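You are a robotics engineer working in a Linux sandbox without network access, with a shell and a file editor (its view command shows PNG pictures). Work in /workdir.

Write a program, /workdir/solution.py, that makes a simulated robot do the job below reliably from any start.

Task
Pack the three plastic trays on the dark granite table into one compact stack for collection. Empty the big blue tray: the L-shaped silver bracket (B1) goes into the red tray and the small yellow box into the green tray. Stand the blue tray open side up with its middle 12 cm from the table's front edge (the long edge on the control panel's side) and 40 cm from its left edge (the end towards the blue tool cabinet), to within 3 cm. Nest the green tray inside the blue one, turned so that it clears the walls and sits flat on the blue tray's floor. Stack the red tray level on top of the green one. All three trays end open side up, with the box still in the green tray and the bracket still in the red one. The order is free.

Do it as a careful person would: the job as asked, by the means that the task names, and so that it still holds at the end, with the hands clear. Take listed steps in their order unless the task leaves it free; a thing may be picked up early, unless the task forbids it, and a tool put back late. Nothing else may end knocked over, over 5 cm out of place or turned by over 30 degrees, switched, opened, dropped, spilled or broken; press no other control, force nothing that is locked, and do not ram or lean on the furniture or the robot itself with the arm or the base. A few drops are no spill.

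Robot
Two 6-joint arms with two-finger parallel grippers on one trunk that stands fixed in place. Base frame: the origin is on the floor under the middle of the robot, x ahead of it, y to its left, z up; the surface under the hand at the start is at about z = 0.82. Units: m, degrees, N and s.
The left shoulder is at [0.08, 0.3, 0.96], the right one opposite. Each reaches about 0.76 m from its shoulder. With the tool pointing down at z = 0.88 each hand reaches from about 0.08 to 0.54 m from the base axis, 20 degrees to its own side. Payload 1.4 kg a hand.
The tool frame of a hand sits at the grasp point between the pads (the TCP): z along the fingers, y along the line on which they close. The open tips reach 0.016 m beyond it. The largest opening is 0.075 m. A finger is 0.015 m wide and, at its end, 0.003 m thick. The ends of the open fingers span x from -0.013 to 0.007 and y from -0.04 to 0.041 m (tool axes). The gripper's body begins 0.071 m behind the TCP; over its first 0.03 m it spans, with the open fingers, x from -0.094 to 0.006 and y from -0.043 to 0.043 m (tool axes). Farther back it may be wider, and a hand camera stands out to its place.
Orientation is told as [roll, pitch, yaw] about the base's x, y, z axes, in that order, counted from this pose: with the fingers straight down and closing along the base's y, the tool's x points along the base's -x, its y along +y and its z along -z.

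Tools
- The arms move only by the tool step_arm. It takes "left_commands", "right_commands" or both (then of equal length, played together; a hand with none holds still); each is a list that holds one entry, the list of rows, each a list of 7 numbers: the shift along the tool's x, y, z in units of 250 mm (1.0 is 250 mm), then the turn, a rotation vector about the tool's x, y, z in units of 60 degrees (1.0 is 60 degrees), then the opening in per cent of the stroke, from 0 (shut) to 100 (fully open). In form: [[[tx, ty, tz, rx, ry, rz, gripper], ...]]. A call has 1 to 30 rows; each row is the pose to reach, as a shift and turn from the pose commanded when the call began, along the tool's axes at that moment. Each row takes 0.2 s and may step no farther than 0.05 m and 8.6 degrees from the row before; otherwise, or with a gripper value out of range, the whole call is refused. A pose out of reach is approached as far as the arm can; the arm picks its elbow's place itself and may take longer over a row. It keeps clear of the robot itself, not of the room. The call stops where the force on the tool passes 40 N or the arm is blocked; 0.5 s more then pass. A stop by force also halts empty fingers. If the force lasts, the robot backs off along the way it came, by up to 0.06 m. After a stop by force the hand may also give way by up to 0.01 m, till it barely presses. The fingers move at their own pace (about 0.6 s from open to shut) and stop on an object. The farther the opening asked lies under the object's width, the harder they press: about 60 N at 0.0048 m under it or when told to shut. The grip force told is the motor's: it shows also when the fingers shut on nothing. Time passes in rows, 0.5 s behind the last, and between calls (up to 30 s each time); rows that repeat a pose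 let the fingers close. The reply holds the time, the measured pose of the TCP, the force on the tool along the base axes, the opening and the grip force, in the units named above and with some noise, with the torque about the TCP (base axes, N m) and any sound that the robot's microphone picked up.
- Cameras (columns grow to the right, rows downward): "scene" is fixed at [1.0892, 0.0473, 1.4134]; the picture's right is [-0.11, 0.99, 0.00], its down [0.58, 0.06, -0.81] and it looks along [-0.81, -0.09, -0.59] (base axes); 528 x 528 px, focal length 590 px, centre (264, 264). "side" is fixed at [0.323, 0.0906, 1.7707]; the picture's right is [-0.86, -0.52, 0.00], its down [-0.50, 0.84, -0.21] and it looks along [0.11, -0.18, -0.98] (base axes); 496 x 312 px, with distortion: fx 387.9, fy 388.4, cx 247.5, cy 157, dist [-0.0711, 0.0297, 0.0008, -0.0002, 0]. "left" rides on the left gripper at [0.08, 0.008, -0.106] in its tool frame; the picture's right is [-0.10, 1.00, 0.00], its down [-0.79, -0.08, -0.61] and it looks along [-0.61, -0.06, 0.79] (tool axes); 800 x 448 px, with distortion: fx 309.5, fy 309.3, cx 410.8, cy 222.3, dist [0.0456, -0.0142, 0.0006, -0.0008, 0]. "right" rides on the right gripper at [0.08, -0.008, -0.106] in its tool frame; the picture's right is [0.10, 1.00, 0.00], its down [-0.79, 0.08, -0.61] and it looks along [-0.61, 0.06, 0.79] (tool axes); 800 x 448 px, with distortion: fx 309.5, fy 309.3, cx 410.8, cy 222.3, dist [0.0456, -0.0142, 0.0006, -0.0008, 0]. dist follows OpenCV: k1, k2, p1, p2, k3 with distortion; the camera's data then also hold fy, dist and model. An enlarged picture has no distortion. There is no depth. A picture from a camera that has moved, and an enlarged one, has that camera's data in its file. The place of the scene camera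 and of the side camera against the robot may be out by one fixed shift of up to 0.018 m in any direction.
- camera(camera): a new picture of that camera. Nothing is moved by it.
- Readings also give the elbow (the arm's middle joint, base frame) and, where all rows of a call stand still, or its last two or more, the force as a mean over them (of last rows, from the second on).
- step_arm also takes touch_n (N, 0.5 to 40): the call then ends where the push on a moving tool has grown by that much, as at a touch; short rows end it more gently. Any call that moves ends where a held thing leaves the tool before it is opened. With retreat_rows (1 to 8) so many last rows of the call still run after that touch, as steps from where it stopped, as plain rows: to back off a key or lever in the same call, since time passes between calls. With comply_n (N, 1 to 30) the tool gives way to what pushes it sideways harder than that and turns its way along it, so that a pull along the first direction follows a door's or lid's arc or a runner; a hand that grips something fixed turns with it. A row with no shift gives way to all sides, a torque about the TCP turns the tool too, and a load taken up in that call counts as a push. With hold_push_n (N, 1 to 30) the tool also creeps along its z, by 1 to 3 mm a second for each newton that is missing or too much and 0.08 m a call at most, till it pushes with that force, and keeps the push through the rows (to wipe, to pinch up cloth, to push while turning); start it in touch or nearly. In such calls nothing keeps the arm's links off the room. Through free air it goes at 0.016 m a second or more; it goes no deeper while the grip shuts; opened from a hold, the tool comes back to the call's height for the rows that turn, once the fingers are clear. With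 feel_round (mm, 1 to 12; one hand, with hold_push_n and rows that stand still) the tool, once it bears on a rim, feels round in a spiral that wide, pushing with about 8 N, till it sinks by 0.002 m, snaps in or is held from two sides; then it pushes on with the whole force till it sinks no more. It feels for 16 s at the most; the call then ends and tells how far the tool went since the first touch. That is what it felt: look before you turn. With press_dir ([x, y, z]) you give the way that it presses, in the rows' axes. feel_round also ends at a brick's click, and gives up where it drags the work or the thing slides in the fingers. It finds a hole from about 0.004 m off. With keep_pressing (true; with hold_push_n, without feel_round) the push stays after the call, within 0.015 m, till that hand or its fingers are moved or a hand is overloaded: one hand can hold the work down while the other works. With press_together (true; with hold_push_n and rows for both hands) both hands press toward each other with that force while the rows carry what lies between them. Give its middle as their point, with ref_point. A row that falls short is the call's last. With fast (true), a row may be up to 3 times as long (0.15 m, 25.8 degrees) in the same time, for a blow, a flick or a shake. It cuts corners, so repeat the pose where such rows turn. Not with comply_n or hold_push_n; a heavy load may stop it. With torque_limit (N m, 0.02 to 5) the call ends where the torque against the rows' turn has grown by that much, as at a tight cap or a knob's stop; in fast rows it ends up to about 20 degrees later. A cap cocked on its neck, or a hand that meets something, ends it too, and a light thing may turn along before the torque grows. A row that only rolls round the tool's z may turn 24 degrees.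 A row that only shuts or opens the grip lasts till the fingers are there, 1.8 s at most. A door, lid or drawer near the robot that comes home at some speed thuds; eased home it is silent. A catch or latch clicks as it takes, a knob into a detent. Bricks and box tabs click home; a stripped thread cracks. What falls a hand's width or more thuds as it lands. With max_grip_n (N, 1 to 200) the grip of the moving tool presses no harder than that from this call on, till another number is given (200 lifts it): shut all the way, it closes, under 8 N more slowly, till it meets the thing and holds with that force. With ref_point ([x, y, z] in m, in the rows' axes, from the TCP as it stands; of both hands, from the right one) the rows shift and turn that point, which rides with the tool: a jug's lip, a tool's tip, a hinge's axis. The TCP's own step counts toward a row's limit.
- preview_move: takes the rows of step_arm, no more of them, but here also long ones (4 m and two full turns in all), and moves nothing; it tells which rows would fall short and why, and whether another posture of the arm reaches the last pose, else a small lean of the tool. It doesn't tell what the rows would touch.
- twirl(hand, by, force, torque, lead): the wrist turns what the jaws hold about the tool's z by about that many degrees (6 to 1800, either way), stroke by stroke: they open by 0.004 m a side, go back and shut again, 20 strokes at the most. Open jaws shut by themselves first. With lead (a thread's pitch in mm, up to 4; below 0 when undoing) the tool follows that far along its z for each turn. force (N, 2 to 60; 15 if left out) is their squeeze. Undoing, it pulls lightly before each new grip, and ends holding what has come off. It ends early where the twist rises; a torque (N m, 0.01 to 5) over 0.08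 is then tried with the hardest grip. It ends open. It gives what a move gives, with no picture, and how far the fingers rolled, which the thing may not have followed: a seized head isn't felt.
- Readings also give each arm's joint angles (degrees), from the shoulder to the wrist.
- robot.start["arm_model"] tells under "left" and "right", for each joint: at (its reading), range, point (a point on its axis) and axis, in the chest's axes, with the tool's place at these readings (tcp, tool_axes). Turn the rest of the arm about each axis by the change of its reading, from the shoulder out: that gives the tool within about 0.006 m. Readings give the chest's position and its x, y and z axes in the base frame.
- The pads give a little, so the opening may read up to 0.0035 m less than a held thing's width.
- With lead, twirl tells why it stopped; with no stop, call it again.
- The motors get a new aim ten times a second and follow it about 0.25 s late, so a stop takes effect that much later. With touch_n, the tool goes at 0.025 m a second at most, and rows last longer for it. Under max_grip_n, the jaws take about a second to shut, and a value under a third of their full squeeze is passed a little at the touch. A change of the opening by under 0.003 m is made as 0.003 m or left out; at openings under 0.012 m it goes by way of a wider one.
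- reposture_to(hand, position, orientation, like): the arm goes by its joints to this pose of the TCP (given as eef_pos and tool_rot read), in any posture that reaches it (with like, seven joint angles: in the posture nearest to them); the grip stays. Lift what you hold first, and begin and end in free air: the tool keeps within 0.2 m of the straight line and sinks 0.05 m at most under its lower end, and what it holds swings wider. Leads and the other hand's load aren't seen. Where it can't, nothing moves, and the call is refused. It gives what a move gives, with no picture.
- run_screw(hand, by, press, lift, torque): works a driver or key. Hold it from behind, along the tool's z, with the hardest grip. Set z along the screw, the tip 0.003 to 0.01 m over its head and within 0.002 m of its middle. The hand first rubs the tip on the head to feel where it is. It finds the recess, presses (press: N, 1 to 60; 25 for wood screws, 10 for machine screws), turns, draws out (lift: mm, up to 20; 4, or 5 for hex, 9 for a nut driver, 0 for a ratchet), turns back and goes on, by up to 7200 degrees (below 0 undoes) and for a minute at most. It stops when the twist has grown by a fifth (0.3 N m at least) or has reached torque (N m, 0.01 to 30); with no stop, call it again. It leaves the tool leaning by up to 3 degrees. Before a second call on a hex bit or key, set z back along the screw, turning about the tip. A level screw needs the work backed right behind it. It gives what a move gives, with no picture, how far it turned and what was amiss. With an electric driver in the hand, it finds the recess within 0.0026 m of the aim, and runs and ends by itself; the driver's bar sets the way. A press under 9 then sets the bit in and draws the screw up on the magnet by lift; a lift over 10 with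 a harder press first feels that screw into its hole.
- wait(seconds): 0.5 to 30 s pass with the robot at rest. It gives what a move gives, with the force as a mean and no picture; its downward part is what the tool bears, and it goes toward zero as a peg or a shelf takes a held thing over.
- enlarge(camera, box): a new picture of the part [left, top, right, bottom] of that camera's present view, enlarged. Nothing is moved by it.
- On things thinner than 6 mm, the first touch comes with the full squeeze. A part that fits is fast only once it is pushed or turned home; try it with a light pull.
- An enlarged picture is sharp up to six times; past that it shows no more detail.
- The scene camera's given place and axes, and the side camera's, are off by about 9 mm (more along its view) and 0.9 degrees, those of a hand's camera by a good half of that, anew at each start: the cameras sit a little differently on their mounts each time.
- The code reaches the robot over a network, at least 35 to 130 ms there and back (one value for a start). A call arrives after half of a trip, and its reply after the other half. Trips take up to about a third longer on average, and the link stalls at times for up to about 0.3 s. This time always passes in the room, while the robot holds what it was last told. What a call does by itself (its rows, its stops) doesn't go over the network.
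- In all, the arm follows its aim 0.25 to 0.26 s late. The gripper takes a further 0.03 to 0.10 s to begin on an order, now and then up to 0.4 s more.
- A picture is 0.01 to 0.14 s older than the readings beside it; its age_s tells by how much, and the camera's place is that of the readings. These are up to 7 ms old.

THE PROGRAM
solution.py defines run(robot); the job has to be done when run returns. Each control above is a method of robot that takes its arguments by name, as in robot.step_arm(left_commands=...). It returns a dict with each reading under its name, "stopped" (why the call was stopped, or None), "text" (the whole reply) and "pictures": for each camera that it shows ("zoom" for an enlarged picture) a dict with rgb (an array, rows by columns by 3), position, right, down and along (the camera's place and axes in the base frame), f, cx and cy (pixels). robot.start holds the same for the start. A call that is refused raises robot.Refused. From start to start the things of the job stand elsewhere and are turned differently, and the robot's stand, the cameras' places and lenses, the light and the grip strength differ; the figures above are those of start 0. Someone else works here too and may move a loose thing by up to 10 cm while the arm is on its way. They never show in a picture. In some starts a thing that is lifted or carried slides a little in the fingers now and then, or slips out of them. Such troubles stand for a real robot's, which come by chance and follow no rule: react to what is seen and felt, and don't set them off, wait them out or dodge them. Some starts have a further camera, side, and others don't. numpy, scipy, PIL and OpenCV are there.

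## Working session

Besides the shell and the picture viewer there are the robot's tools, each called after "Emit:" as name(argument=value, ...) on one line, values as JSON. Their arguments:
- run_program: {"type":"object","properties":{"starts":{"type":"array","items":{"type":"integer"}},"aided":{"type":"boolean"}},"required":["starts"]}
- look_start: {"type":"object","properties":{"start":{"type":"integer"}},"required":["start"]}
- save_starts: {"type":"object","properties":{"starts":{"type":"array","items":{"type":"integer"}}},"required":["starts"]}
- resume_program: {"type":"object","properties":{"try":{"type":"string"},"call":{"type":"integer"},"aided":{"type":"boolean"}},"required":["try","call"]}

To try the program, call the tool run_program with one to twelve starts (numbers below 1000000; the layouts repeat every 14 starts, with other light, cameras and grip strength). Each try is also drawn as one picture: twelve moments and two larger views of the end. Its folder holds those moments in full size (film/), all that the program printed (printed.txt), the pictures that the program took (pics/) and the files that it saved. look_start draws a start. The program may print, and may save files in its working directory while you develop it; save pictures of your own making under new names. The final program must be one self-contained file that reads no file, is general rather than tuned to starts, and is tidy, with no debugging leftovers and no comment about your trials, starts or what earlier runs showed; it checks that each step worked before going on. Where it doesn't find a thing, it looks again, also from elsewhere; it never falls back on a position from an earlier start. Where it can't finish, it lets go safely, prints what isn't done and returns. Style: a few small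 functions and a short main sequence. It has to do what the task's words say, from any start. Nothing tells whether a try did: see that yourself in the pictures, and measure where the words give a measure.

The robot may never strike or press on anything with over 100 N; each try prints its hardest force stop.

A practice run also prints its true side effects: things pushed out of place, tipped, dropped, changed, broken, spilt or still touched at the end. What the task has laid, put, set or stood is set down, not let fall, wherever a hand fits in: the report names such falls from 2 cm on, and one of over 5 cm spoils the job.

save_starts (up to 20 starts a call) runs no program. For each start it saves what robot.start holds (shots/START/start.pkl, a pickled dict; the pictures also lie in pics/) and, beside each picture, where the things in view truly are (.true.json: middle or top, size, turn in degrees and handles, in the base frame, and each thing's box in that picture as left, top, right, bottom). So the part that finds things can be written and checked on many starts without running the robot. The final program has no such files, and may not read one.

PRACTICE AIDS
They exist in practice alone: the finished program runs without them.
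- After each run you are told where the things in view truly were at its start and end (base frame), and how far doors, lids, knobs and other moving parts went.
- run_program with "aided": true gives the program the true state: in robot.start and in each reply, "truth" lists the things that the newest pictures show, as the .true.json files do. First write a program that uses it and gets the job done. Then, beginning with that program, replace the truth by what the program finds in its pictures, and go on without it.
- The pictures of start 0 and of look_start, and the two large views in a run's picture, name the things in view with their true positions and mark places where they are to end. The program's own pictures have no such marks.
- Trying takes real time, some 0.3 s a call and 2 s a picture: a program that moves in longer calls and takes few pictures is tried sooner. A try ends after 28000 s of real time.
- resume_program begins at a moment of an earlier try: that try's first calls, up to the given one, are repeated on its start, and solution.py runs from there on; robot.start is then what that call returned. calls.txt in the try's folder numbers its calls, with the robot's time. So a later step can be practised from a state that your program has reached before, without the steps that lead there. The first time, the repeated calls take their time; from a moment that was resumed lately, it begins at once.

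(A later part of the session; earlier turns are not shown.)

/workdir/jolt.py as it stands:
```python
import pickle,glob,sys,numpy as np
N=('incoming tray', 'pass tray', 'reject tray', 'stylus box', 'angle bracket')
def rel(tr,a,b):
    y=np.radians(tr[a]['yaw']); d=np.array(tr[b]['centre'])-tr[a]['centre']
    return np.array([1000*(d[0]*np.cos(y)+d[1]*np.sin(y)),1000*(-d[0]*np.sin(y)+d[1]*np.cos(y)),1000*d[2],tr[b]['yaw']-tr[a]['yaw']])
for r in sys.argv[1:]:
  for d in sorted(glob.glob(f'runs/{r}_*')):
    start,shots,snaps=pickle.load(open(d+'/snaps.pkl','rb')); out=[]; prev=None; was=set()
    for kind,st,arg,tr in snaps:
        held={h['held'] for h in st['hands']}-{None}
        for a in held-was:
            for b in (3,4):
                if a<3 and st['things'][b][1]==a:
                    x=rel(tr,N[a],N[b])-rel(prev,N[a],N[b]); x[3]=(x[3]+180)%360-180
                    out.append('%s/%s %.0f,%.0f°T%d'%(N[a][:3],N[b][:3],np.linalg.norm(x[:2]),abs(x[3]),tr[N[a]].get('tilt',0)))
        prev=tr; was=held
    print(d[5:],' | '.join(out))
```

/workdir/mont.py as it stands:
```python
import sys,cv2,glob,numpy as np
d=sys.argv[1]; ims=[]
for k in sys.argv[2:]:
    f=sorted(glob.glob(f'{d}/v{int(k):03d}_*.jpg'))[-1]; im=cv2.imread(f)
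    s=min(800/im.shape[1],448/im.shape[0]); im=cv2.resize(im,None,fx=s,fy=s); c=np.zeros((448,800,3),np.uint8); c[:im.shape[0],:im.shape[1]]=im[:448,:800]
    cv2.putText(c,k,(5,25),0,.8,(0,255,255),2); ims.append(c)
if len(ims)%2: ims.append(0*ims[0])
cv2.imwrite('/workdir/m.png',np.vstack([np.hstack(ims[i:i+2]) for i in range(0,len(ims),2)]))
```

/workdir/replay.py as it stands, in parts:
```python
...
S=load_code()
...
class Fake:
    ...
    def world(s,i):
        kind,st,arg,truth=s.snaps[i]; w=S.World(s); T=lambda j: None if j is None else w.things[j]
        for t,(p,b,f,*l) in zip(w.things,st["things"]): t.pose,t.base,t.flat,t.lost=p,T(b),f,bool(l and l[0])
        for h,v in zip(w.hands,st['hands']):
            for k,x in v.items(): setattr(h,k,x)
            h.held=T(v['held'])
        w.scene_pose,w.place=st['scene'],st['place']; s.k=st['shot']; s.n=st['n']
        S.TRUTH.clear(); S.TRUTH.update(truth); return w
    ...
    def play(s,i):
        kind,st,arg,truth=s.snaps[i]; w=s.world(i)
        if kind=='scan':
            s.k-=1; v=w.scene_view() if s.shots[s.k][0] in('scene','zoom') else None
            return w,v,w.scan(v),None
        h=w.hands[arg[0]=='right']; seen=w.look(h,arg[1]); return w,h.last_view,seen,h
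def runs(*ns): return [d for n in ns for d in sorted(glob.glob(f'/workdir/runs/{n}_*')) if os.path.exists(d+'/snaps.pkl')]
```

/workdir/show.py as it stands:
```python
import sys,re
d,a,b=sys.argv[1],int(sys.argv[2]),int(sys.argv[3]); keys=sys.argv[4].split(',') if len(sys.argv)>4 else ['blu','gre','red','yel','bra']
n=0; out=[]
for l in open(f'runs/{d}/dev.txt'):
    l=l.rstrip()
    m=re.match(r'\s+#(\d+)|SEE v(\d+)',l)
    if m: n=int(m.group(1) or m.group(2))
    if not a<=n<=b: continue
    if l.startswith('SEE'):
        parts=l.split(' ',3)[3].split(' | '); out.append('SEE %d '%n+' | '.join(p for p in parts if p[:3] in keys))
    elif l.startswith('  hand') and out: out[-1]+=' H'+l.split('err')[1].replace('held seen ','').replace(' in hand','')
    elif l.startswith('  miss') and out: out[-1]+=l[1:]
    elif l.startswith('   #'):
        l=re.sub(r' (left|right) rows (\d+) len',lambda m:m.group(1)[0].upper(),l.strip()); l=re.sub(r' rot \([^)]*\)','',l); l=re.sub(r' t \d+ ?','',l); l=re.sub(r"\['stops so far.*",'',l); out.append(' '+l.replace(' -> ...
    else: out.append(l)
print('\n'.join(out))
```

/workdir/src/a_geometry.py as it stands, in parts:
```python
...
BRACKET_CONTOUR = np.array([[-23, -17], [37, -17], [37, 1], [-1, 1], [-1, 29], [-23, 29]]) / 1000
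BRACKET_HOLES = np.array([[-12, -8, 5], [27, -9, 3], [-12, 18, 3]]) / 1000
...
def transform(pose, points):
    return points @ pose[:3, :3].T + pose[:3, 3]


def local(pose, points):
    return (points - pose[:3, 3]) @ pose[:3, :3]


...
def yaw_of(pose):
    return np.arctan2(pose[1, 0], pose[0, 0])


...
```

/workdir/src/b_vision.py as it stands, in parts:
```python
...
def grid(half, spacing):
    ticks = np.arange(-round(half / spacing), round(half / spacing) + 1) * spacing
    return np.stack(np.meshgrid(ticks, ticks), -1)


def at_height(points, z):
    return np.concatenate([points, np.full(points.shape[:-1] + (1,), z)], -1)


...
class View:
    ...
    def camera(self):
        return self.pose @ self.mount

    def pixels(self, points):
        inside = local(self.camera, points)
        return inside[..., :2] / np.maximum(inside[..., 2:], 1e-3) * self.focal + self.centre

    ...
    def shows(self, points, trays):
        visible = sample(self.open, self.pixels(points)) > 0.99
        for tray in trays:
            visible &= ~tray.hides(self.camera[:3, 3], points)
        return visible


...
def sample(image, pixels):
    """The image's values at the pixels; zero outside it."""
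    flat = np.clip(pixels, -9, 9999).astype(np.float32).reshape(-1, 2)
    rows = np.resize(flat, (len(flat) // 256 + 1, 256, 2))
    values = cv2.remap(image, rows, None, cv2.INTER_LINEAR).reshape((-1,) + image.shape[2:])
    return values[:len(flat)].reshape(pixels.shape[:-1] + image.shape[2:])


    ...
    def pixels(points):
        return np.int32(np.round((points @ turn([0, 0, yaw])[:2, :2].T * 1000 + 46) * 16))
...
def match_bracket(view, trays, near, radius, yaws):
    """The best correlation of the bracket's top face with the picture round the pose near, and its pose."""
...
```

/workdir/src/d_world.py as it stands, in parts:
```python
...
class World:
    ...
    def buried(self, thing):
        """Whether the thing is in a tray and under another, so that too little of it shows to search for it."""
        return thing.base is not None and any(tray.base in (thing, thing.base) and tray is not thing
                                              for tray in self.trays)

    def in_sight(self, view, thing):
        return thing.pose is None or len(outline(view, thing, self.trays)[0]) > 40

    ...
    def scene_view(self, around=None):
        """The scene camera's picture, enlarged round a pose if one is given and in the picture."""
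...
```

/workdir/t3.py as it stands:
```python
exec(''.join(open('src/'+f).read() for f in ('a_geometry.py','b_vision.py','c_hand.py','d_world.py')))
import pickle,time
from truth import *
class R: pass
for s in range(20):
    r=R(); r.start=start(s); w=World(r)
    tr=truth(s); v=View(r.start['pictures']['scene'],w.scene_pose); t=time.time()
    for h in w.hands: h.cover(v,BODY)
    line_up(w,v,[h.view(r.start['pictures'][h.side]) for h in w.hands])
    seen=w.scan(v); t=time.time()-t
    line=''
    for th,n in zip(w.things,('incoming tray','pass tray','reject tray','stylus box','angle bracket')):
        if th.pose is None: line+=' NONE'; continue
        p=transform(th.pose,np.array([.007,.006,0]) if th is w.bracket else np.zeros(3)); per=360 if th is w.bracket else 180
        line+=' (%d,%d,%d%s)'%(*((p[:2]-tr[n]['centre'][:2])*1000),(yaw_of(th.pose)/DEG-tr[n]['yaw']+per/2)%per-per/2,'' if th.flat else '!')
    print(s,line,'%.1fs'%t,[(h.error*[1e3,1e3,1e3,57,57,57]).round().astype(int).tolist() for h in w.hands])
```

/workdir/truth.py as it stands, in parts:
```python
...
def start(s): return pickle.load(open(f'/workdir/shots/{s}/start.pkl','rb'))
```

```bash
cd /workdir && export OMP_NUM_THREADS=1 OPENBLAS_NUM_THREADS=1; sed -i -E "s/\(1 \+ [0-9.]+ \* total\)/(1 + total)/" src/b_vision.py; grep -n "1 + total" src/b_vision.py; python3 t3.py | cut -c1-90; python3 show.py 010_start16 52 76 red,bra;  python3 show.py 010_start16 124 150 red,bra
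```

```text
230:    rows -= (1 - (1 + total) ** -0.5) / total * np.outer(weight, weight @ rows)
0  (-1,-4,0) (-6,-3,0) (0,0,0) (0,-4,-1) (0,-4,0) 1.0s [[-1, -1, -6, -2, -1, 4], [0, 2, -4
1  (0,-2,0) (-1,-1,0) (0,0,-1) (2,-2,0) (1,-2,0) 1.0s [[-1, -1, -1, -1, 4, -4], [1, 1, -8,
2  (0,-3,0) (0,-2,0) (1,-5,0) (1,-4,0) (1,-4,0) 1.0s [[0, -1, 1, -2, -1, 1], [0, 1, -3, 1,
3  (-3,1,0) (-4,0,-1) (1,2,0) (-3,0,-1) (-2,2,0) 1.1s [[1, 2, 5, -1, -1, -1], [0, -2, -6, 
4  (0,-1,0) (3,0,0) (0,-2,0) (2,-2,0) (1,-6,0) 1.0s [[0, 0, -5, 1, -1, 4], [0, -1, 1, -1, 
5  (0,-1,0) (-2,0,0) (1,-1,0) (0,0,0) (1,0,0) 1.0s [[-1, 1, -4, -2, 0, -1], [1, -1, 1, 2, 
6  (0,-10,0) (0,-5,0) (3,-11,0) (2,-9,0) (3,-12,0) 1.0s [[0, 1, -1, -1, 0, -3], [0, -1, -2
7  (-1,0,-1) (-4,0,0) (0,1,0) (0,-1,-1) (1,-1,-1) 1.0s [[-1, 0, 2, -1, 5, 2], [0, 0, -3, 0
8  (0,0,0) (-1,0,0) (0,1,0) (1,0,0) (2,0,0) 1.0s [[-1, 0, 2, -3, 2, 0], [1, 1, 3, 1, -2, 0
9  (0,-4,0) (-2,-4,0) (0,-3,0) (-1,-6,0) (0,-8,0) 1.0s [[0, 0, -3, 1, -1, 0], [0, 0, -1, 0
10  (0,0,0) (-1,-1,0) (0,0,0) (0,0,0) (0,0,0) 1.0s [[0, 1, 1, -2, 0, -3], [0, 0, -8, 0, 0,
11  (2,-1,0) (0,1,0) (4,-3,0) (4,-1,0) (4,-2,0) 1.0s [[0, 0, 1, 0, 1, -2], [0, 0, -7, -1, 
12  (1,0,0) (0,0,0) (0,-1,0) (2,0,0) (2,-1,0) 1.0s [[0, 0, -3, -2, 0, 1], [-1, 0, -2, 1, 1
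13  (2,6,0) (5,6,0) (-1,5,0) (4,5,0) (3,4,0) 1.0s [[0, 0, 0, 2, 1, -1], [-1, 0, 0, 1, 1, 2
14  (-5,-5,0) (-8,-5,0) (-3,-4,0) (-4,-5,0) (-3,-5,0) 1.0s [[0, -1, -5, -2, -1, 4], [0, 1,
15  (3,-1,0) (2,1,0) (2,-1,-1) (5,-1,0) (5,-2,0) 1.0s [[-1, 0, -2, 0, 4, -3], [0, -1, -3, 
16  (-2,0,0) (0,0,0) (-5,0,0) (0,0,1) (-1,0,0) 0.9s [[0, -1, 1, -2, -2, 2], [0, 1, 1, 1, 0
17  (1,0,0) (1,0,0) (0,-1,0) (5,0,0) (3,-1,0) 0.9s [[0, 1, 0, -1, -1, 0], [0, -1, 1, 0, -3
18  (0,-3,0) (2,-1,0) (-1,-4,0) (1,-1,0) (0,-1,0) 0.9s [[0, 0, 0, 1, -2, 4], [0, -1, 1, -1
19  (-5,3,0) (-3,1,1) (-7,3,0) (-3,1,0) (-4,2,0) 1.1s [[0, 3, -1, -2, -1, 0], [0, -3, -4, 
 #52L 57 g47(556,51,879) F (-8,4,-0) 35.0 miss (3,-0,3)
SEE 53 red* (522,265,0) 20 t0 e(-2,0,0)0 T0 | bra* (547,32,4) -86 t0 e(-4,0,0)0 T0 H (-4,-1,-1) (-2,-1,0)
 #54L 40 g47(556,54,845) F (-0,-1,0) 35.0 miss (2,1,1)
SEE 55 red (522,265,0) 20 t0 e(-2,0,0)0 T0 | bra (547,32,4) -86 t0 e(-4,0,0)0 T0 H (-4,-1,-0) (-2,-1,0)
 #56L 0 g0(556,54,843) F (0,0,2) 21.5
 #57L 63 g0(553,56,883) F (-1,-0,-3) 21.5 miss (-3,1,-8)
 #58L 10 g0(557,53,893) F (1,-1,-2) 21.5 miss (1,-1,2)
SEE 59 red* (522,266,0) 20 t0 e(-2,1,0)0 T0 | bra! (548,31,53) -86 t1 e(-4,-2,-0)0 T1 H (-4,-1,-2) (-2,-1,0) False (-14,18,16)
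 #60L 117 g0(543,169,892) F (5,-2,-1) 21.5 miss (-1,1,-1)
SEE 61 red* (522,266,0) 20 t0 e(-2,1,0)0 T0 | bra! (539,146,54) -78 t0 e(-3,-2,-1)0 T0 H (-2,-1,-0) (-2,-1,0) False (-14,18,16)
 #62L 116 g0(532,283,890) F (4,-2,-1) 21.5 miss (1,-1,-0)
SEE 63 red (522,266,0) 20 t0 e(-2,1,0)0 T0 | bra! (532,260,52) -70 t0 e(-2,-2,-1)0 T5 H (-2,-0,-0) (-2,-1,1) False (-14,18,16)
SEE 64 red* (522,265,0) 21 t0 e(-2,-0,0)1 T0 | bra! (532,260,52) -70 t0 e(-2,-2,-1)0 T5
 #65L 63 g0(532,283,843) F (-0,0,4) 21.5 miss (2,1,5)
SEE 66 red* (522,265,0) 21 t0 e(-2,-0,0)1 T0 | bra! (530,261,7) -69 t0 e(-4,-2,0)1 T5 H (-3,-0,2) (-2,-1,1) False (-14,18,16)
 #67L 0 g47(532,283,840) F (-3,0,1) 35.5
 #68L 65 g47(532,283,891) F (0,-1,-3) 35.5 miss (-1,0,-2)
 #69L 51 g47(496,268,924) F (4,1,-0) 35.5 miss (2,-1,3)
SEE 71 red* (522,265,0) 20 t0 e(-2,0,0)0 T0 | bra* (531,264,4) -69 t0 e(-3,1,0)-0 T0 H (-2,1,1) (-2,-2,1)
 #72L 199 g100(362,370,1028) F (-2,-3,-5) 75.0 miss (-0,0,-0)
SEE 73 red* (522,265,0) 20 t0 e(-2,-0,0)0 T0 | bra* (533,264,4) -67 t0 e(-1,1,0)2 T0
SEE 74 red* (522,265,0) 20 t0 e(-2,-0,0)0 T0 | bra (533,264,4) -68 t0 e(-1,1,0)1 T0
PLAN yellow box -> green tray right grip (5,-0,20) pitch 25 heading 0 -> 27 cost 12.8 0.1s
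 #75R 361 g47(498,-62,914) F (-5,-4,-1) 35.0 miss (2,-3,-4)
SEE 76 red* (522,265,0) 20 t0 e(-2,0,0)0 T0 | bra (533,264,4) -68 t0 e(-1,1,0)1 T0 H (-1,-3,-4) (-0,1,1)
SEE 124 red* (522,265,0) 20 t0 e(-2,-0,0)-0 T0 | bra (533,264,4) -68 t0 e(-1,1,0)1 T0
PLAN red tray -> green tray left grip (-5,54,32) pitch 25 heading 20 -> 1 cost 10.9 0.1s
 #125L 172 g36(464,298,921) F (-2,1,1) 27.0 miss (1,-1,1)
SEE 126 red* (522,265,0) 20 t0 e(-2,-0,0)-0 T0 | bra* (530,262,4) -68 t0 e(-4,-1,0)1 T0 H (-3,1,0) (-2,-2,1)
 #127L 57 g36(499,313,880) F (-5,-1,0) 27.0 miss (-3,1,-1)
SEE 128 red* (522,265,0) 20 t0 e(-2,-0,0)-0 T0 | bra* (531,263,4) -68 t0 e(-3,-0,0)1 T0 H (-2,-1,1) (-2,-2,0)
 #129L 34 g36(504,315,852) F (1,-1,2) 27.0 miss (3,2,1)
SEE 130 red* (522,265,0) 20 t0 e(-2,-0,0)-0 T0 | bra* (530,263,4) -68 t0 e(-4,0,0)1 T0 H (-3,0,1) (-2,-2,1)
 #131L 0 g0(503,315,850) F (0,-1,2) 2.5
 #132L 69 g0(497,316,898) F (0,0,-4) 2.2 miss (-7,0,-9)
 #133L 13 g0(503,316,907) F (1,-0,-4) 2.2 miss (-1,1,0)
SEE 134 red*! (523,266,55) 19 t2 e(-1,-1,0)-1 T2 | bra (531,265,59) -68 t2 e(0,20,-21)85 T90 H (-2,0,1) (-2,-2,1) True (1,54,30)
 #135L 130 g0(507,190,912) F (-5,2,-3) 2.2 miss (2,1,2)
SEE 136 red*! (519,137,58) 10 t1 e(-1,-1,0)-1 T1 | bra (526,134,62) -77 t1 e(4,19,-22)55 T90 H (-2,-0,0) (-2,-2,1) True (1,54,30)
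 #137L 130 g0(509,60,912) F (-12,7,-4) 2.2 miss (2,0,1)
SEE 139 red*! (509,5,53) 1 t2 e(-2,-1,-3)0 T2 | bra (516,1,57) -87 t2 e(5,18,-25)-59 T89 H (-3,-0,-5) (-3,-0,1) True (1,54,29)
 #140L 12 g0(511,59,894) F (7,-4,-0) 2.2 miss (3,-1,2)
SEE 142 red*! (512,4,39) 1 t0 e(-1,-1,-1)0 T1 | bra (518,1,43) -87 t0 e(5,19,-23)93 T90 H (-4,-0,-3) (-3,-0,2) True (1,54,29)
 #143L 0 g36(511,60,894) F (1,-0,0) 27.2
 #144L 33 g36(511,59,935) F (-3,3,-3) 27.2 miss (0,-1,-0)
 #145L 56 g36(472,58,968) F (6,-5,2) 27.2 miss (1,-1,3)
SEE 147 red* (512,4,39) 1 t0 e(-1,-1,0)-0 T0 | bra (519,1,43) -87 t0 e(6,19,-23)8 T90 H (-4,-3,-2) (-2,-1,1)
 #148L 338 g100(364,374,1031) F (-4,-1,-2) 75.0 miss (0,1,-1)
SEE 149 red* (512,4,39) 1 t0 e(-1,-1,1)0 T0 | bra (519,0,43) -86 t0 e(6,18,-22)9 T90
SEE 150 red* (512,5,39) 1 t0 e(-1,-0,1)0 T0 | bra (519,1,43) -86 t0 e(6,19,-22)9 T90
```

```bash
cd /workdir && sed -n 128,136p runs/010_start16/calls.txt | cut -c1-900; ls runs/010_start16 | grep -v '^v'; ls runs/010_start16/film | head -20; python3 mont.py runs/010_start16 130 134
```

```text
128 184.7 s camera
129 186.6 s step_arm
130 186.6 s camera
131 187.9 s step_arm
132 189.8 s step_arm
133 191.0 s step_arm
134 191.0 s camera
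135 193.8 s step_arm
136 193.9 s camera
calls.txt
dev.txt
film
film.png
pics
printed.txt
snaps.pkl
solution.py
00_0s.png
01_7s.png
02_45s.png
03_65s.png
04_76s.png
05_87s.png
06_107s.png
07_126s.png
08_146s.png
09_173s.png
10_199s.png
11_210s.png
```

View /workdir/m.png

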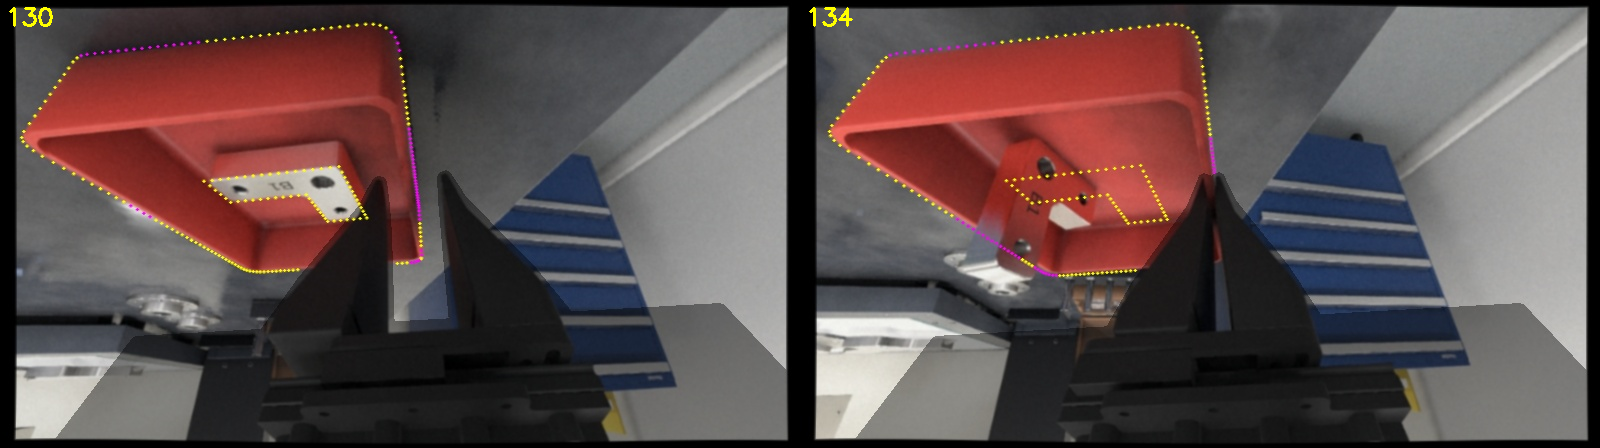

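```bash
cd /workdir && python3 jolt.py 009 010; cat > solution.py <<'EOF'
import numpy as np
def rep(r,tag):
    t={x['name']:x for x in r['truth']}
    print(tag,[(n[:3],np.round(np.array(t[n]['centre'])*1000,1).tolist(),round(t[n]['yaw'],1),t[n].get('tilt')) for n in ('reject tray','angle bracket') if n in t])
def run(robot):
    rep(robot.camera(camera='left'),'before')
    r=robot.step_arm(left_commands=[[[0]*7]*2],max_grip_n=200); print(r['left_finger_gap'],r['left_gripper_force'],r['time'])
    rep(robot.camera(camera='left'),'pinched')
    for k in range(3):
        r=robot.step_arm(left_commands=[[[-0.01*(i+1)*0.42,0,-0.01*(i+1)*0.9,0,0,0,0] for i in range(7)]])
        rep(robot.camera(camera='left'),'lift')
EOF
```

```text
009_start10 inc/sty 1,0°T0 | inc/ang 0,0°T0 | pas/sty 1,0°T0 | rej/ang 1,1°T1
009_start11 inc/sty 1,0°T1 | inc/ang 1,0°T1 | pas/sty 1,0°T0 | rej/ang 0,1°T0
009_start12 inc/sty 0,0°T1 | inc/ang 1,0°T1 | pas/sty 1,0°T2 | rej/ang 1,1°T1
009_start13 inc/sty 2,0°T1 | inc/ang 0,0°T1 | pas/sty 1,1°T1 | rej/ang 0,1°T1
009_start2 inc/sty 0,0°T1 | inc/ang 1,0°T1 | pas/sty 0,0°T1 | rej/ang 1,0°T0
009_start3 inc/sty 1,0°T1 | inc/ang 1,0°T1 | pas/sty 1,0°T0 | rej/ang 1,0°T0
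009_start4 inc/sty 1,0°T0 | inc/ang 1,0°T0 | pas/sty 1,1°T1 | rej/ang 0,0°T0
009_start5 inc/sty 1,0°T1 | inc/ang 0,0°T1 | pas/sty 1,1°T1 | rej/ang 1,0°T0
009_start6 inc/sty 1,0°T2 | inc/ang 1,0°T2 | pas/sty 0,1°T2 | rej/ang 1,0°T1
009_start7 
009_start8 inc/sty 1,1°T1 | inc/ang 1,0°T1 | pas/sty 1,1°T2 | rej/ang 1,1°T1
009_start9 inc/sty 0,0°T1 | inc/ang 1,0°T1 | pas/sty 0,0°T0 | rej/ang 1,1°T0
010_start14 inc/sty 2,0°T1 | inc/ang 2,0°T1 | pas/sty 2,0°T0 | rej/ang 0,1°T1
010_start15 inc/sty 0,0°T1 | inc/ang 1,0°T1 | pas/sty 1,0°T0 | rej/ang 1,0°T1
010_start16 inc/sty 1,0°T1 | inc/ang 0,0°T1 | pas/sty 1,0°T0 | rej/ang 20,84°T2
010_start17 inc/sty 0,0°T1 | inc/ang 0,0°T1 | pas/sty 0,0°T0 | rej/ang 0,0°T1
010_start18 inc/sty 0,0°T1 | inc/ang 0,0°T1 | pas/sty 0,0°T0 | rej/ang 0,0°T0
010_start19 inc/sty 1,0°T1 | inc/ang 1,0°T1 | pas/sty 1,0°T0 | rej/ang 0,0°T0
010_start20 inc/sty 0,0°T1 | inc/ang 0,0°T1 | pas/sty 0,0°T0 | rej/ang 0,0°T1 | rej/ang 1,1°T0
010_start7 inc/sty 1,0°T0 | inc/ang 1,0°T0 | pas/sty 0,0°T1 | pas/sty 0,0°T0 | pas/sty 1,0°T1 | pas/sty 1,0°T0
```

Emit:
resume_program(try="010_start16", call=130, aided=true)

```text
start 16: the program ran to its end; ended at 194 s after 9 calls; force stops 0; side effects: reject tray is still touched; picture: runs/011_start16/film.png
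truly, at the start (base frame, m): angle bracket middle [0.622, 0.064, 0.831], turned -90.0 degrees; reject tray middle [0.524, 0.265, 0.837], turned -160.0 degrees; stylus box middle [0.619, -0.026, 0.832], turned 0.0 degrees; pass tray middle [0.531, -0.204, 0.837], turned 117.0 degrees; incoming tray middle [0.589, 0.036, 0.834], turned -90.0 degrees; granite table middle [1.0, -0.43, 0.755], turned -90.0 degrees; program dial middle [0.69, -0.294, 0.852], turned to 0.0 degrees (shut 0.0, open 150.0); speed dial middle [0.69, -0.228, 0.852], turned to 75.0 degrees (shut 0.0, open 150.0); minus y key middle [0.696, -0.378, 0.847], slid to -0.0 (shut 0.0, open 0.003); minus x key middle [0.726, -0.348, 0.847], slid to -0.0 (shut 0.0, open 0.003); down key middle [0.704, -0.454, 0.847], slid to -0.0 (shut 0.0, open 0.003); plus x key middle [0.726, -0.408, 0.847], slid to -0.0 (shut 0.0, open 0.003); back light switch middle [0.756, -0.29, 0.846], turned to -11.0 degrees (shut -11.0, open 11.0); dome light switch middle [0.756, -0.255, 0.846], turned to -11.0 degrees (shut -11.0, open 11.0); park key middle [0.704, -0.5, 0.847], slid to -0.0 (shut 0.0, open 0.003); plus y key middle [0.756, -0.378, 0.847], slid to -0.0 (shut 0.0, open 0.003)
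truly, at the end (base frame, m): angle bracket middle [0.525, 0.263, 0.856], turned -69.0 degrees; reject tray middle [0.516, 0.265, 0.862], turned -160.0 degrees; stylus box middle [0.513, 0.006, 0.836], turned 0.0 degrees; pass tray middle [0.512, 0.006, 0.841], turned 90.0 degrees; incoming tray middle [0.512, 0.003, 0.834], turned -90.0 degrees; granite table middle [1.0, -0.43, 0.755], turned -90.0 degrees; pin gauge middle [0.841, 0.31, 0.855], turned -90.0 degrees; pin gauge middle [0.841, 0.336, 0.855], turned -90.0 degrees; pin gauge middle [0.841, 0.284, 0.855], turned -90.0 degrees; pin gauge middle [0.841, 0.258, 0.855], turned -90.0 degrees; pin rack middle [0.841, 0.27, 0.832], turned -90.0 degrees; pin gauge middle [0.841, 0.232, 0.855], turned -90.0 degrees; pin gauge middle [0.841, 0.205, 0.855], turned -90.0 degrees; program dial middle [0.69, -0.294, 0.852], turned to 0.0 degrees (shut 0.0, open 150.0); minus y key middle [0.696, -0.378, 0.847], slid to -0.0 (shut 0.0, open 0.003); speed dial middle [0.69, -0.228, 0.852], turned to 75.0 degrees (shut 0.0, open 150.0)
truly, parts that move: program dial turns from 0 (shut) to 150 (open) degrees: 0 at the start, 0 to 0 on the way, 0 at the end; speed dial turns from 0 (shut) to 150 (open) degrees: 75 at the start, 75 to 75 on the way, 75 at the end; minus y key slides from 0 (shut) to 3 (open) mm: -0 at the start, -0 to -0 on the way, -0 at the end; minus x key slides from 0 (shut) to 3 (open) mm: -0 at the start, -0 to -0 on the way, -0 at the end; down key slides from 0 (shut) to 3 (open) mm: -0 at the start, -0 to -0 on the way, -0 at the end; plus x key slides from 0 (shut) to 3 (open) mm: -0 at the start, -0 to -0 on the way, -0 at the end; back light switch turns from -11 (shut) to 11 (open) degrees: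 -11 at the start, -11 to -11 on the way, -11 at the end; dome light switch turns from -11 (shut) to 11 (open) degrees: -11 at the start, -11 to -11 on the way, -11 at the end
before [('rej', [524.0, 265.0, 837.0], -160.0, 0), ('ang', [534.0, 263.0, 831.0], -69.0, 0)]
0.0025 51.0 187.8
pinched [('rej', [524.0, 265.0, 837.0], -160.0, 0), ('ang', [534.0, 263.0, 831.0], -69.0, 0)]
lift [('rej', [519.0, 265.0, 839.0], -160.0, 2), ('ang', [529.0, 263.0, 833.0], -69.0, 2)]
lift [('rej', [515.0, 265.0, 844.0], -160.0, 1), ('ang', [524.0, 263.0, 838.0], -69.0, 1)]
lift [('rej', [516.0, 265.0, 862.0], -160.0, 2), ('ang', [525.0, 263.0, 856.0], -69.0, 2)]
```

```bash
cd /workdir && cat > solution.py <<'EOF'
import numpy as np
def rep(r,tag):
    t={x['name']:x for x in r['truth']}
    print(tag,[(n[:3],np.round(np.array(t[n]['centre'])*1000,1).tolist(),round(t[n]['yaw'],1),t[n].get('tilt')) for n in ('reject tray','angle bracket') if n in t])
def run(robot):
    print(robot.start['text'][:400])
    rep(robot.camera(camera='left'),'now')
EOF
```

```text
(no output)
```

Emit:
resume_program(try="010_start16", call=132, aided=true)

```text
start 16: the program ran to its end; ended at 190 s after 1 calls; force stops 0; side effects: reject tray is still touched; picture: runs/012_start16/film.png
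truly, at the start (base frame, m): angle bracket middle [0.622, 0.064, 0.831], turned -90.0 degrees; reject tray middle [0.524, 0.265, 0.837], turned -160.0 degrees; stylus box middle [0.619, -0.026, 0.832], turned 0.0 degrees; pass tray middle [0.531, -0.204, 0.837], turned 117.0 degrees; incoming tray middle [0.589, 0.036, 0.834], turned -90.0 degrees; granite table middle [1.0, -0.43, 0.755], turned -90.0 degrees; program dial middle [0.69, -0.294, 0.852], turned to 0.0 degrees (shut 0.0, open 150.0); speed dial middle [0.69, -0.228, 0.852], turned to 75.0 degrees (shut 0.0, open 150.0); minus y key middle [0.696, -0.378, 0.847], slid to -0.0 (shut 0.0, open 0.003); minus x key middle [0.726, -0.348, 0.847], slid to -0.0 (shut 0.0, open 0.003); down key middle [0.704, -0.454, 0.847], slid to -0.0 (shut 0.0, open 0.003); plus x key middle [0.726, -0.408, 0.847], slid to -0.0 (shut 0.0, open 0.003); back light switch middle [0.756, -0.29, 0.846], turned to -11.0 degrees (shut -11.0, open 11.0); dome light switch middle [0.756, -0.255, 0.846], turned to -11.0 degrees (shut -11.0, open 11.0); park key middle [0.704, -0.5, 0.847], slid to -0.0 (shut 0.0, open 0.003); plus y key middle [0.756, -0.378, 0.847], slid to -0.0 (shut 0.0, open 0.003)
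truly, at the end (base frame, m): angle bracket middle [0.526, 0.263, 0.878], turned -69.0 degrees; reject tray middle [0.516, 0.265, 0.885], turned -160.0 degrees; stylus box middle [0.513, 0.006, 0.836], turned 0.0 degrees; pass tray middle [0.512, 0.006, 0.841], turned 90.0 degrees; incoming tray middle [0.512, 0.003, 0.834], turned -90.0 degrees; granite table middle [1.0, -0.43, 0.755], turned -90.0 degrees; pin gauge middle [0.841, 0.31, 0.855], turned -90.0 degrees; pin gauge middle [0.841, 0.336, 0.855], turned -90.0 degrees; pin gauge middle [0.841, 0.284, 0.855], turned -90.0 degrees; pin gauge middle [0.841, 0.258, 0.855], turned -90.0 degrees; pin rack middle [0.841, 0.27, 0.832], turned -90.0 degrees; pin gauge middle [0.841, 0.232, 0.855], turned -90.0 degrees; pin gauge middle [0.841, 0.205, 0.855], turned -90.0 degrees; program dial middle [0.69, -0.294, 0.852], turned to 0.0 degrees (shut 0.0, open 150.0); minus y key middle [0.696, -0.378, 0.847], slid to -0.0 (shut 0.0, open 0.003); speed dial middle [0.69, -0.228, 0.852], turned to 75.0 degrees (shut 0.0, open 150.0)
truly, parts that move: program dial turns from 0 (shut) to 150 (open) degrees: 0 at the start, 0 to 0 on the way, 0 at the end; speed dial turns from 0 (shut) to 150 (open) degrees: 75 at the start, 75 to 75 on the way, 75 at the end; minus y key slides from 0 (shut) to 3 (open) mm: -0 at the start, -0 to -0 on the way, -0 at the end; minus x key slides from 0 (shut) to 3 (open) mm: -0 at the start, -0 to -0 on the way, -0 at the end; down key slides from 0 (shut) to 3 (open) mm: -0 at the start, -0 to -0 on the way, -0 at the end; plus x key slides from 0 (shut) to 3 (open) mm: -0 at the start, -0 to -0 on the way, -0 at the end; back light switch turns from -11 (shut) to 11 (open) degrees: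 -11 at the start, -11 to -11 on the way, -11 at the end; dome light switch turns from -11 (shut) to 11 (open) degrees: -11 at the start, -11 to -11 on the way, -11 at the end
time: 189.8
left_eef_pos: [0.4964, 0.3149, 0.8987]
left_tool_rot: [3.2, -22.4, 18.1]
left_ft_force: [0.4, 0.4, -3.7]
left_wrist_torque: [0.03, 0.0, -0.01]
left_finger_gap: 0.0025
left_gripper_force: 51.8
left_joint angles: [0.1, 28.4, 0.0, 87.7, 43.4, 99.9, 17.0]
left_elbow: [0.2059, 0.3, 1.1919]
right_eef_pos: [0.3618, -0.3661, 1.0363]
right_tool_rot: [-1.1, -15.9, 34.1]
right_ft_force: [-2.0, 0.
now [('rej', [516.0, 265.0, 885.0], -160.0, 2), ('ang', [526.0, 263.0, 878.0], -69.0, 2)]
```

Emit:
resume_program(try="010_start16", call=134, aided=true)

```text
start 16: the program ran to its end; ended at 191 s after 1 calls; force stops 0; side effects: reject tray is still touched; picture: runs/013_start16/film.png
truly, at the start (base frame, m): angle bracket middle [0.622, 0.064, 0.831], turned -90.0 degrees; reject tray middle [0.524, 0.265, 0.837], turned -160.0 degrees; stylus box middle [0.619, -0.026, 0.832], turned 0.0 degrees; pass tray middle [0.531, -0.204, 0.837], turned 117.0 degrees; incoming tray middle [0.589, 0.036, 0.834], turned -90.0 degrees; granite table middle [1.0, -0.43, 0.755], turned -90.0 degrees; program dial middle [0.69, -0.294, 0.852], turned to 0.0 degrees (shut 0.0, open 150.0); speed dial middle [0.69, -0.228, 0.852], turned to 75.0 degrees (shut 0.0, open 150.0); minus y key middle [0.696, -0.378, 0.847], slid to -0.0 (shut 0.0, open 0.003); minus x key middle [0.726, -0.348, 0.847], slid to -0.0 (shut 0.0, open 0.003); down key middle [0.704, -0.454, 0.847], slid to -0.0 (shut 0.0, open 0.003); plus x key middle [0.726, -0.408, 0.847], slid to -0.0 (shut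 0.0, open 0.003); back light switch middle [0.756, -0.29, 0.846], turned to -11.0 degrees (shut -11.0, open 11.0); dome light switch middle [0.756, -0.255, 0.846], turned to -11.0 degrees (shut -11.0, open 11.0); park key middle [0.704, -0.5, 0.847], slid to -0.0 (shut 0.0, open 0.003); plus y key middle [0.756, -0.378, 0.847], slid to -0.0 (shut 0.0, open 0.003)
truly, at the end (base frame, m): angle bracket middle [0.534, 0.264, 0.89], turned -69.0 degrees; reject tray middle [0.524, 0.266, 0.895], turned -160.0 degrees; stylus box middle [0.513, 0.006, 0.836], turned 0.0 degrees; pass tray middle [0.512, 0.006, 0.841], turned 90.0 degrees; incoming tray middle [0.512, 0.003, 0.834], turned -90.0 degrees; granite table middle [1.0, -0.43, 0.755], turned -90.0 degrees; pin gauge middle [0.841, 0.31, 0.855], turned -90.0 degrees; pin gauge middle [0.841, 0.336, 0.855], turned -90.0 degrees; pin gauge middle [0.841, 0.284, 0.855], turned -90.0 degrees; pin gauge middle [0.841, 0.258, 0.855], turned -90.0 degrees; pin rack middle [0.841, 0.27, 0.832], turned -90.0 degrees; pin gauge middle [0.841, 0.232, 0.855], turned -90.0 degrees; pin gauge middle [0.841, 0.205, 0.855], turned -90.0 degrees; program dial middle [0.69, -0.294, 0.852], turned to 0.0 degrees (shut 0.0, open 150.0); minus y key middle [0.696, -0.378, 0.847], slid to -0.0 (shut 0.0, open 0.003); speed dial middle [0.69, -0.228, 0.852], turned to 75.0 degrees (shut 0.0, open 150.0)
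truly, parts that move: program dial turns from 0 (shut) to 150 (open) degrees: 0 at the start, 0 to 0 on the way, 0 at the end; speed dial turns from 0 (shut) to 150 (open) degrees: 75 at the start, 75 to 75 on the way, 75 at the end; minus y key slides from 0 (shut) to 3 (open) mm: -0 at the start, -0 to -0 on the way, -0 at the end; minus x key slides from 0 (shut) to 3 (open) mm: -0 at the start, -0 to -0 on the way, -0 at the end; down key slides from 0 (shut) to 3 (open) mm: -0 at the start, -0 to -0 on the way, -0 at the end; plus x key slides from 0 (shut) to 3 (open) mm: -0 at the start, -0 to -0 on the way, -0 at the end; back light switch turns from -11 (shut) to 11 (open) degrees: -11 at the start, -11 to -11 on the way, -11 at the end; dome light switch turns from -11 (shut) to 11 (open) degrees: -11 at the start, -11 to -11 on the way, -11 at the end
taken
now [('rej', [524.0, 266.0, 895.0], -160.0, 0), ('ang', [534.0, 264.0, 890.0], -69.0, 0)]
```

```bash
cd /workdir && cat > t15.py <<'EOF'
from replay import *
from multiprocessing import Pool
cv2.setNumThreads(1)
def share(v,t,w):
    g=S.grid(0.1,0.002).reshape(-1,2); g=g[np.all(np.abs(g)<t.size[:2]/2-0.008,1)]
    P=S.transform(t.pose,S.at_height(g,t.size[2])); vis=v.shows(P,[x for x in w.trays if x is not t])
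    c=S.sample(v.colours[t.colour],v.pixels(P))
    return vis.mean(),(vis&(c<1)).sum()*4,(vis&(c<.6)).sum()*4
def one(d):
    f=Fake(d); out=[]
    for i,(kind,st,arg,tr) in enumerate(f.snaps):
        if kind=='scan' and f.shots[st['shot']-1][0] in('scene','zoom') and i>1:
            w=f.world(i); f.k-=1; v=w.scene_view(); c=f.shots[st['shot']-1][0]
        elif kind=='look' and arg[1] is not None and all(h['held'] is None for h in st['hands']):
            w,v,seen,h=f.play(i); c='hand'
        else: continue
        for t,it in ((w.red,w.bracket),(w.green,w.box)):
            if t.pose is None or w.buried(t): continue
            s=share(v,t,w)
            if s[0]>.7: out.append((t.colour,c,it.base is t,s[1],s[2],d[14:],st['n']))
    return out
if __name__=='__main__':
    R=sum(Pool(2).map(one,runs('009','010')),[])
    for col in('red','green'):
      for c in('scene','zoom','hand'):
        for has in(False,True):
            a=np.array([r[3:5] for r in R if r[:3]==(col,c,has)])
            if len(a): print(col,c,has,len(a),np.percentile(a[:,0],[0,10,50,90,100]),np.percentile(a[:,1],[0,10,50,90,100]))
    print([r for r in R if r[5]=='010_start16' and r[6]>140])
EOF
export OMP_NUM_THREADS=1 OPENBLAS_NUM_THREADS=1; python3 t15.py
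```

```text
red scene False 43 [0. 0. 0. 0. 0.] [0. 0. 0. 0. 0.]
red scene True 79 [ 864.  1539.2 1832.  2052.  7744. ] [ 676.  1298.4 1600.  1756.  7524. ]
red zoom False 8 [0. 0. 0. 0. 0.] [0. 0. 0. 0. 0.]
red zoom True 31 [ 872. 1524. 1696. 1848. 2024.] [ 708. 1360. 1508. 1664. 1696.]
red hand False 12 [0. 0. 0. 0. 0.] [0. 0. 0. 0. 0.]
red hand True 54 [   0.   407.6 1318.  1424.4 5428. ] [   0.    22.8 1198.  1286.8 5272. ]
green scene False 63 [0. 0. 0. 0. 0.] [0. 0. 0. 0. 0.]
green scene True 42 [1376.  1580.8 1772.  2074.8 2340. ] [1324.  1456.4 1640.  1898.4 2188. ]
green zoom False 19 [0. 0. 0. 0. 0.] [0. 0. 0. 0. 0.]
green zoom True 30 [1328.  1515.6 1740.  2104.  2176. ] [1232.  1455.2 1646.  1984.8 2116. ]
green hand False 19 [0. 0. 0. 0. 4.] [0. 0. 0. 0. 0.]
green hand True 42 [1152.  1173.2 1292.  1539.6 1568. ] [1032.  1129.6 1220.  1463.6 1528. ]
[('red', 'hand', True, np.int64(516), np.int64(392), '010_start16', 145), ('red', 'scene', True, np.int64(864), np.int64(676), '010_start16', 149), ('red', 'zoom', True, np.int64(872), np.int64(708), '010_start16', 150)]
```

```bash
cd /workdir && cat > t16.py <<'EOF'
from replay import *
C,H=S.BRACKET_CONTOUR.copy(),S.BRACKET_HOLES.copy()
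rows=[]
for d in runs('009','010')[::2]:
    f=Fake(d); n={}
    for i,(kind,st,arg,tr) in enumerate(f.snaps):
        w=f.world(i)
        if w.bracket.pose is None or w.bracket not in w.loose: continue
        if kind=='scan' and f.shots[st['shot']-1][0] in('scene','zoom'):
            f.k-=1; v=w.scene_view(); c=f.shots[st['shot']-1][0]
        elif kind=='look' and i%3==0: w,v,seen,h=f.play(i); c='hand'
        else: continue
        if not w.in_sight(v,w.bracket) or n.get(c,0)>2: continue
        n[c]=n.get(c,0)+1; sc=[]
        for m in (1,-1):
            S.BRACKET_CONTOUR=C*[1,m]; S.BRACKET_HOLES=H*[1,m,1]
            _,r=S.match_bracket(v,w.trays,w.bracket.pose,0.016,np.arange(0,360,12)*S.DEG)
            s,p=S.match_bracket(v,w.trays,r,0.012,np.arange(-10,11,2)*S.DEG); sc.append(s)
        S.BRACKET_CONTOUR,S.BRACKET_HOLES=C,H
        rows.append((c,*sc,*(1000*S.local(w.bracket.pose,p[:3,3])[:2]),(S.yaw_of(p)-S.yaw_of(w.bracket.pose))/S.DEG%360))
for c in('scene','zoom','hand'):
    a=np.array([r[1:] for r in rows if r[0]==c]); print(c,len(a),'true',np.percentile(a[:,0],[0,20,50,100]).round(2),'mirror',np.percentile(a[:,1],[0,20,50,100]).round(2),'diff',np.percentile(a[:,0]-a[:,1],[0,20,50]).round(2),'pose',np.median(a[:,2:],0).round())
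EOF
export OMP_NUM_THREADS=1 OPENBLAS_NUM_THREADS=1; python3 t16.py
```

```text
scene 30 true [0.79 0.92 0.93 0.96] mirror [0.57 0.65 0.71 0.76] diff [0.18 0.2  0.21] pose [-4.  6. 90.]
zoom 30 true [0.51 0.9  0.92 0.97] mirror [0.52 0.63 0.7  0.74] diff [-0.05  0.21  0.21] pose [-5.  4. 90.]
hand 30 true [0.46 0.67 0.86 0.94] mirror [0.43 0.6  0.65 0.77] diff [-0.03  0.1   0.23] pose [-4.  5. 89.]
```

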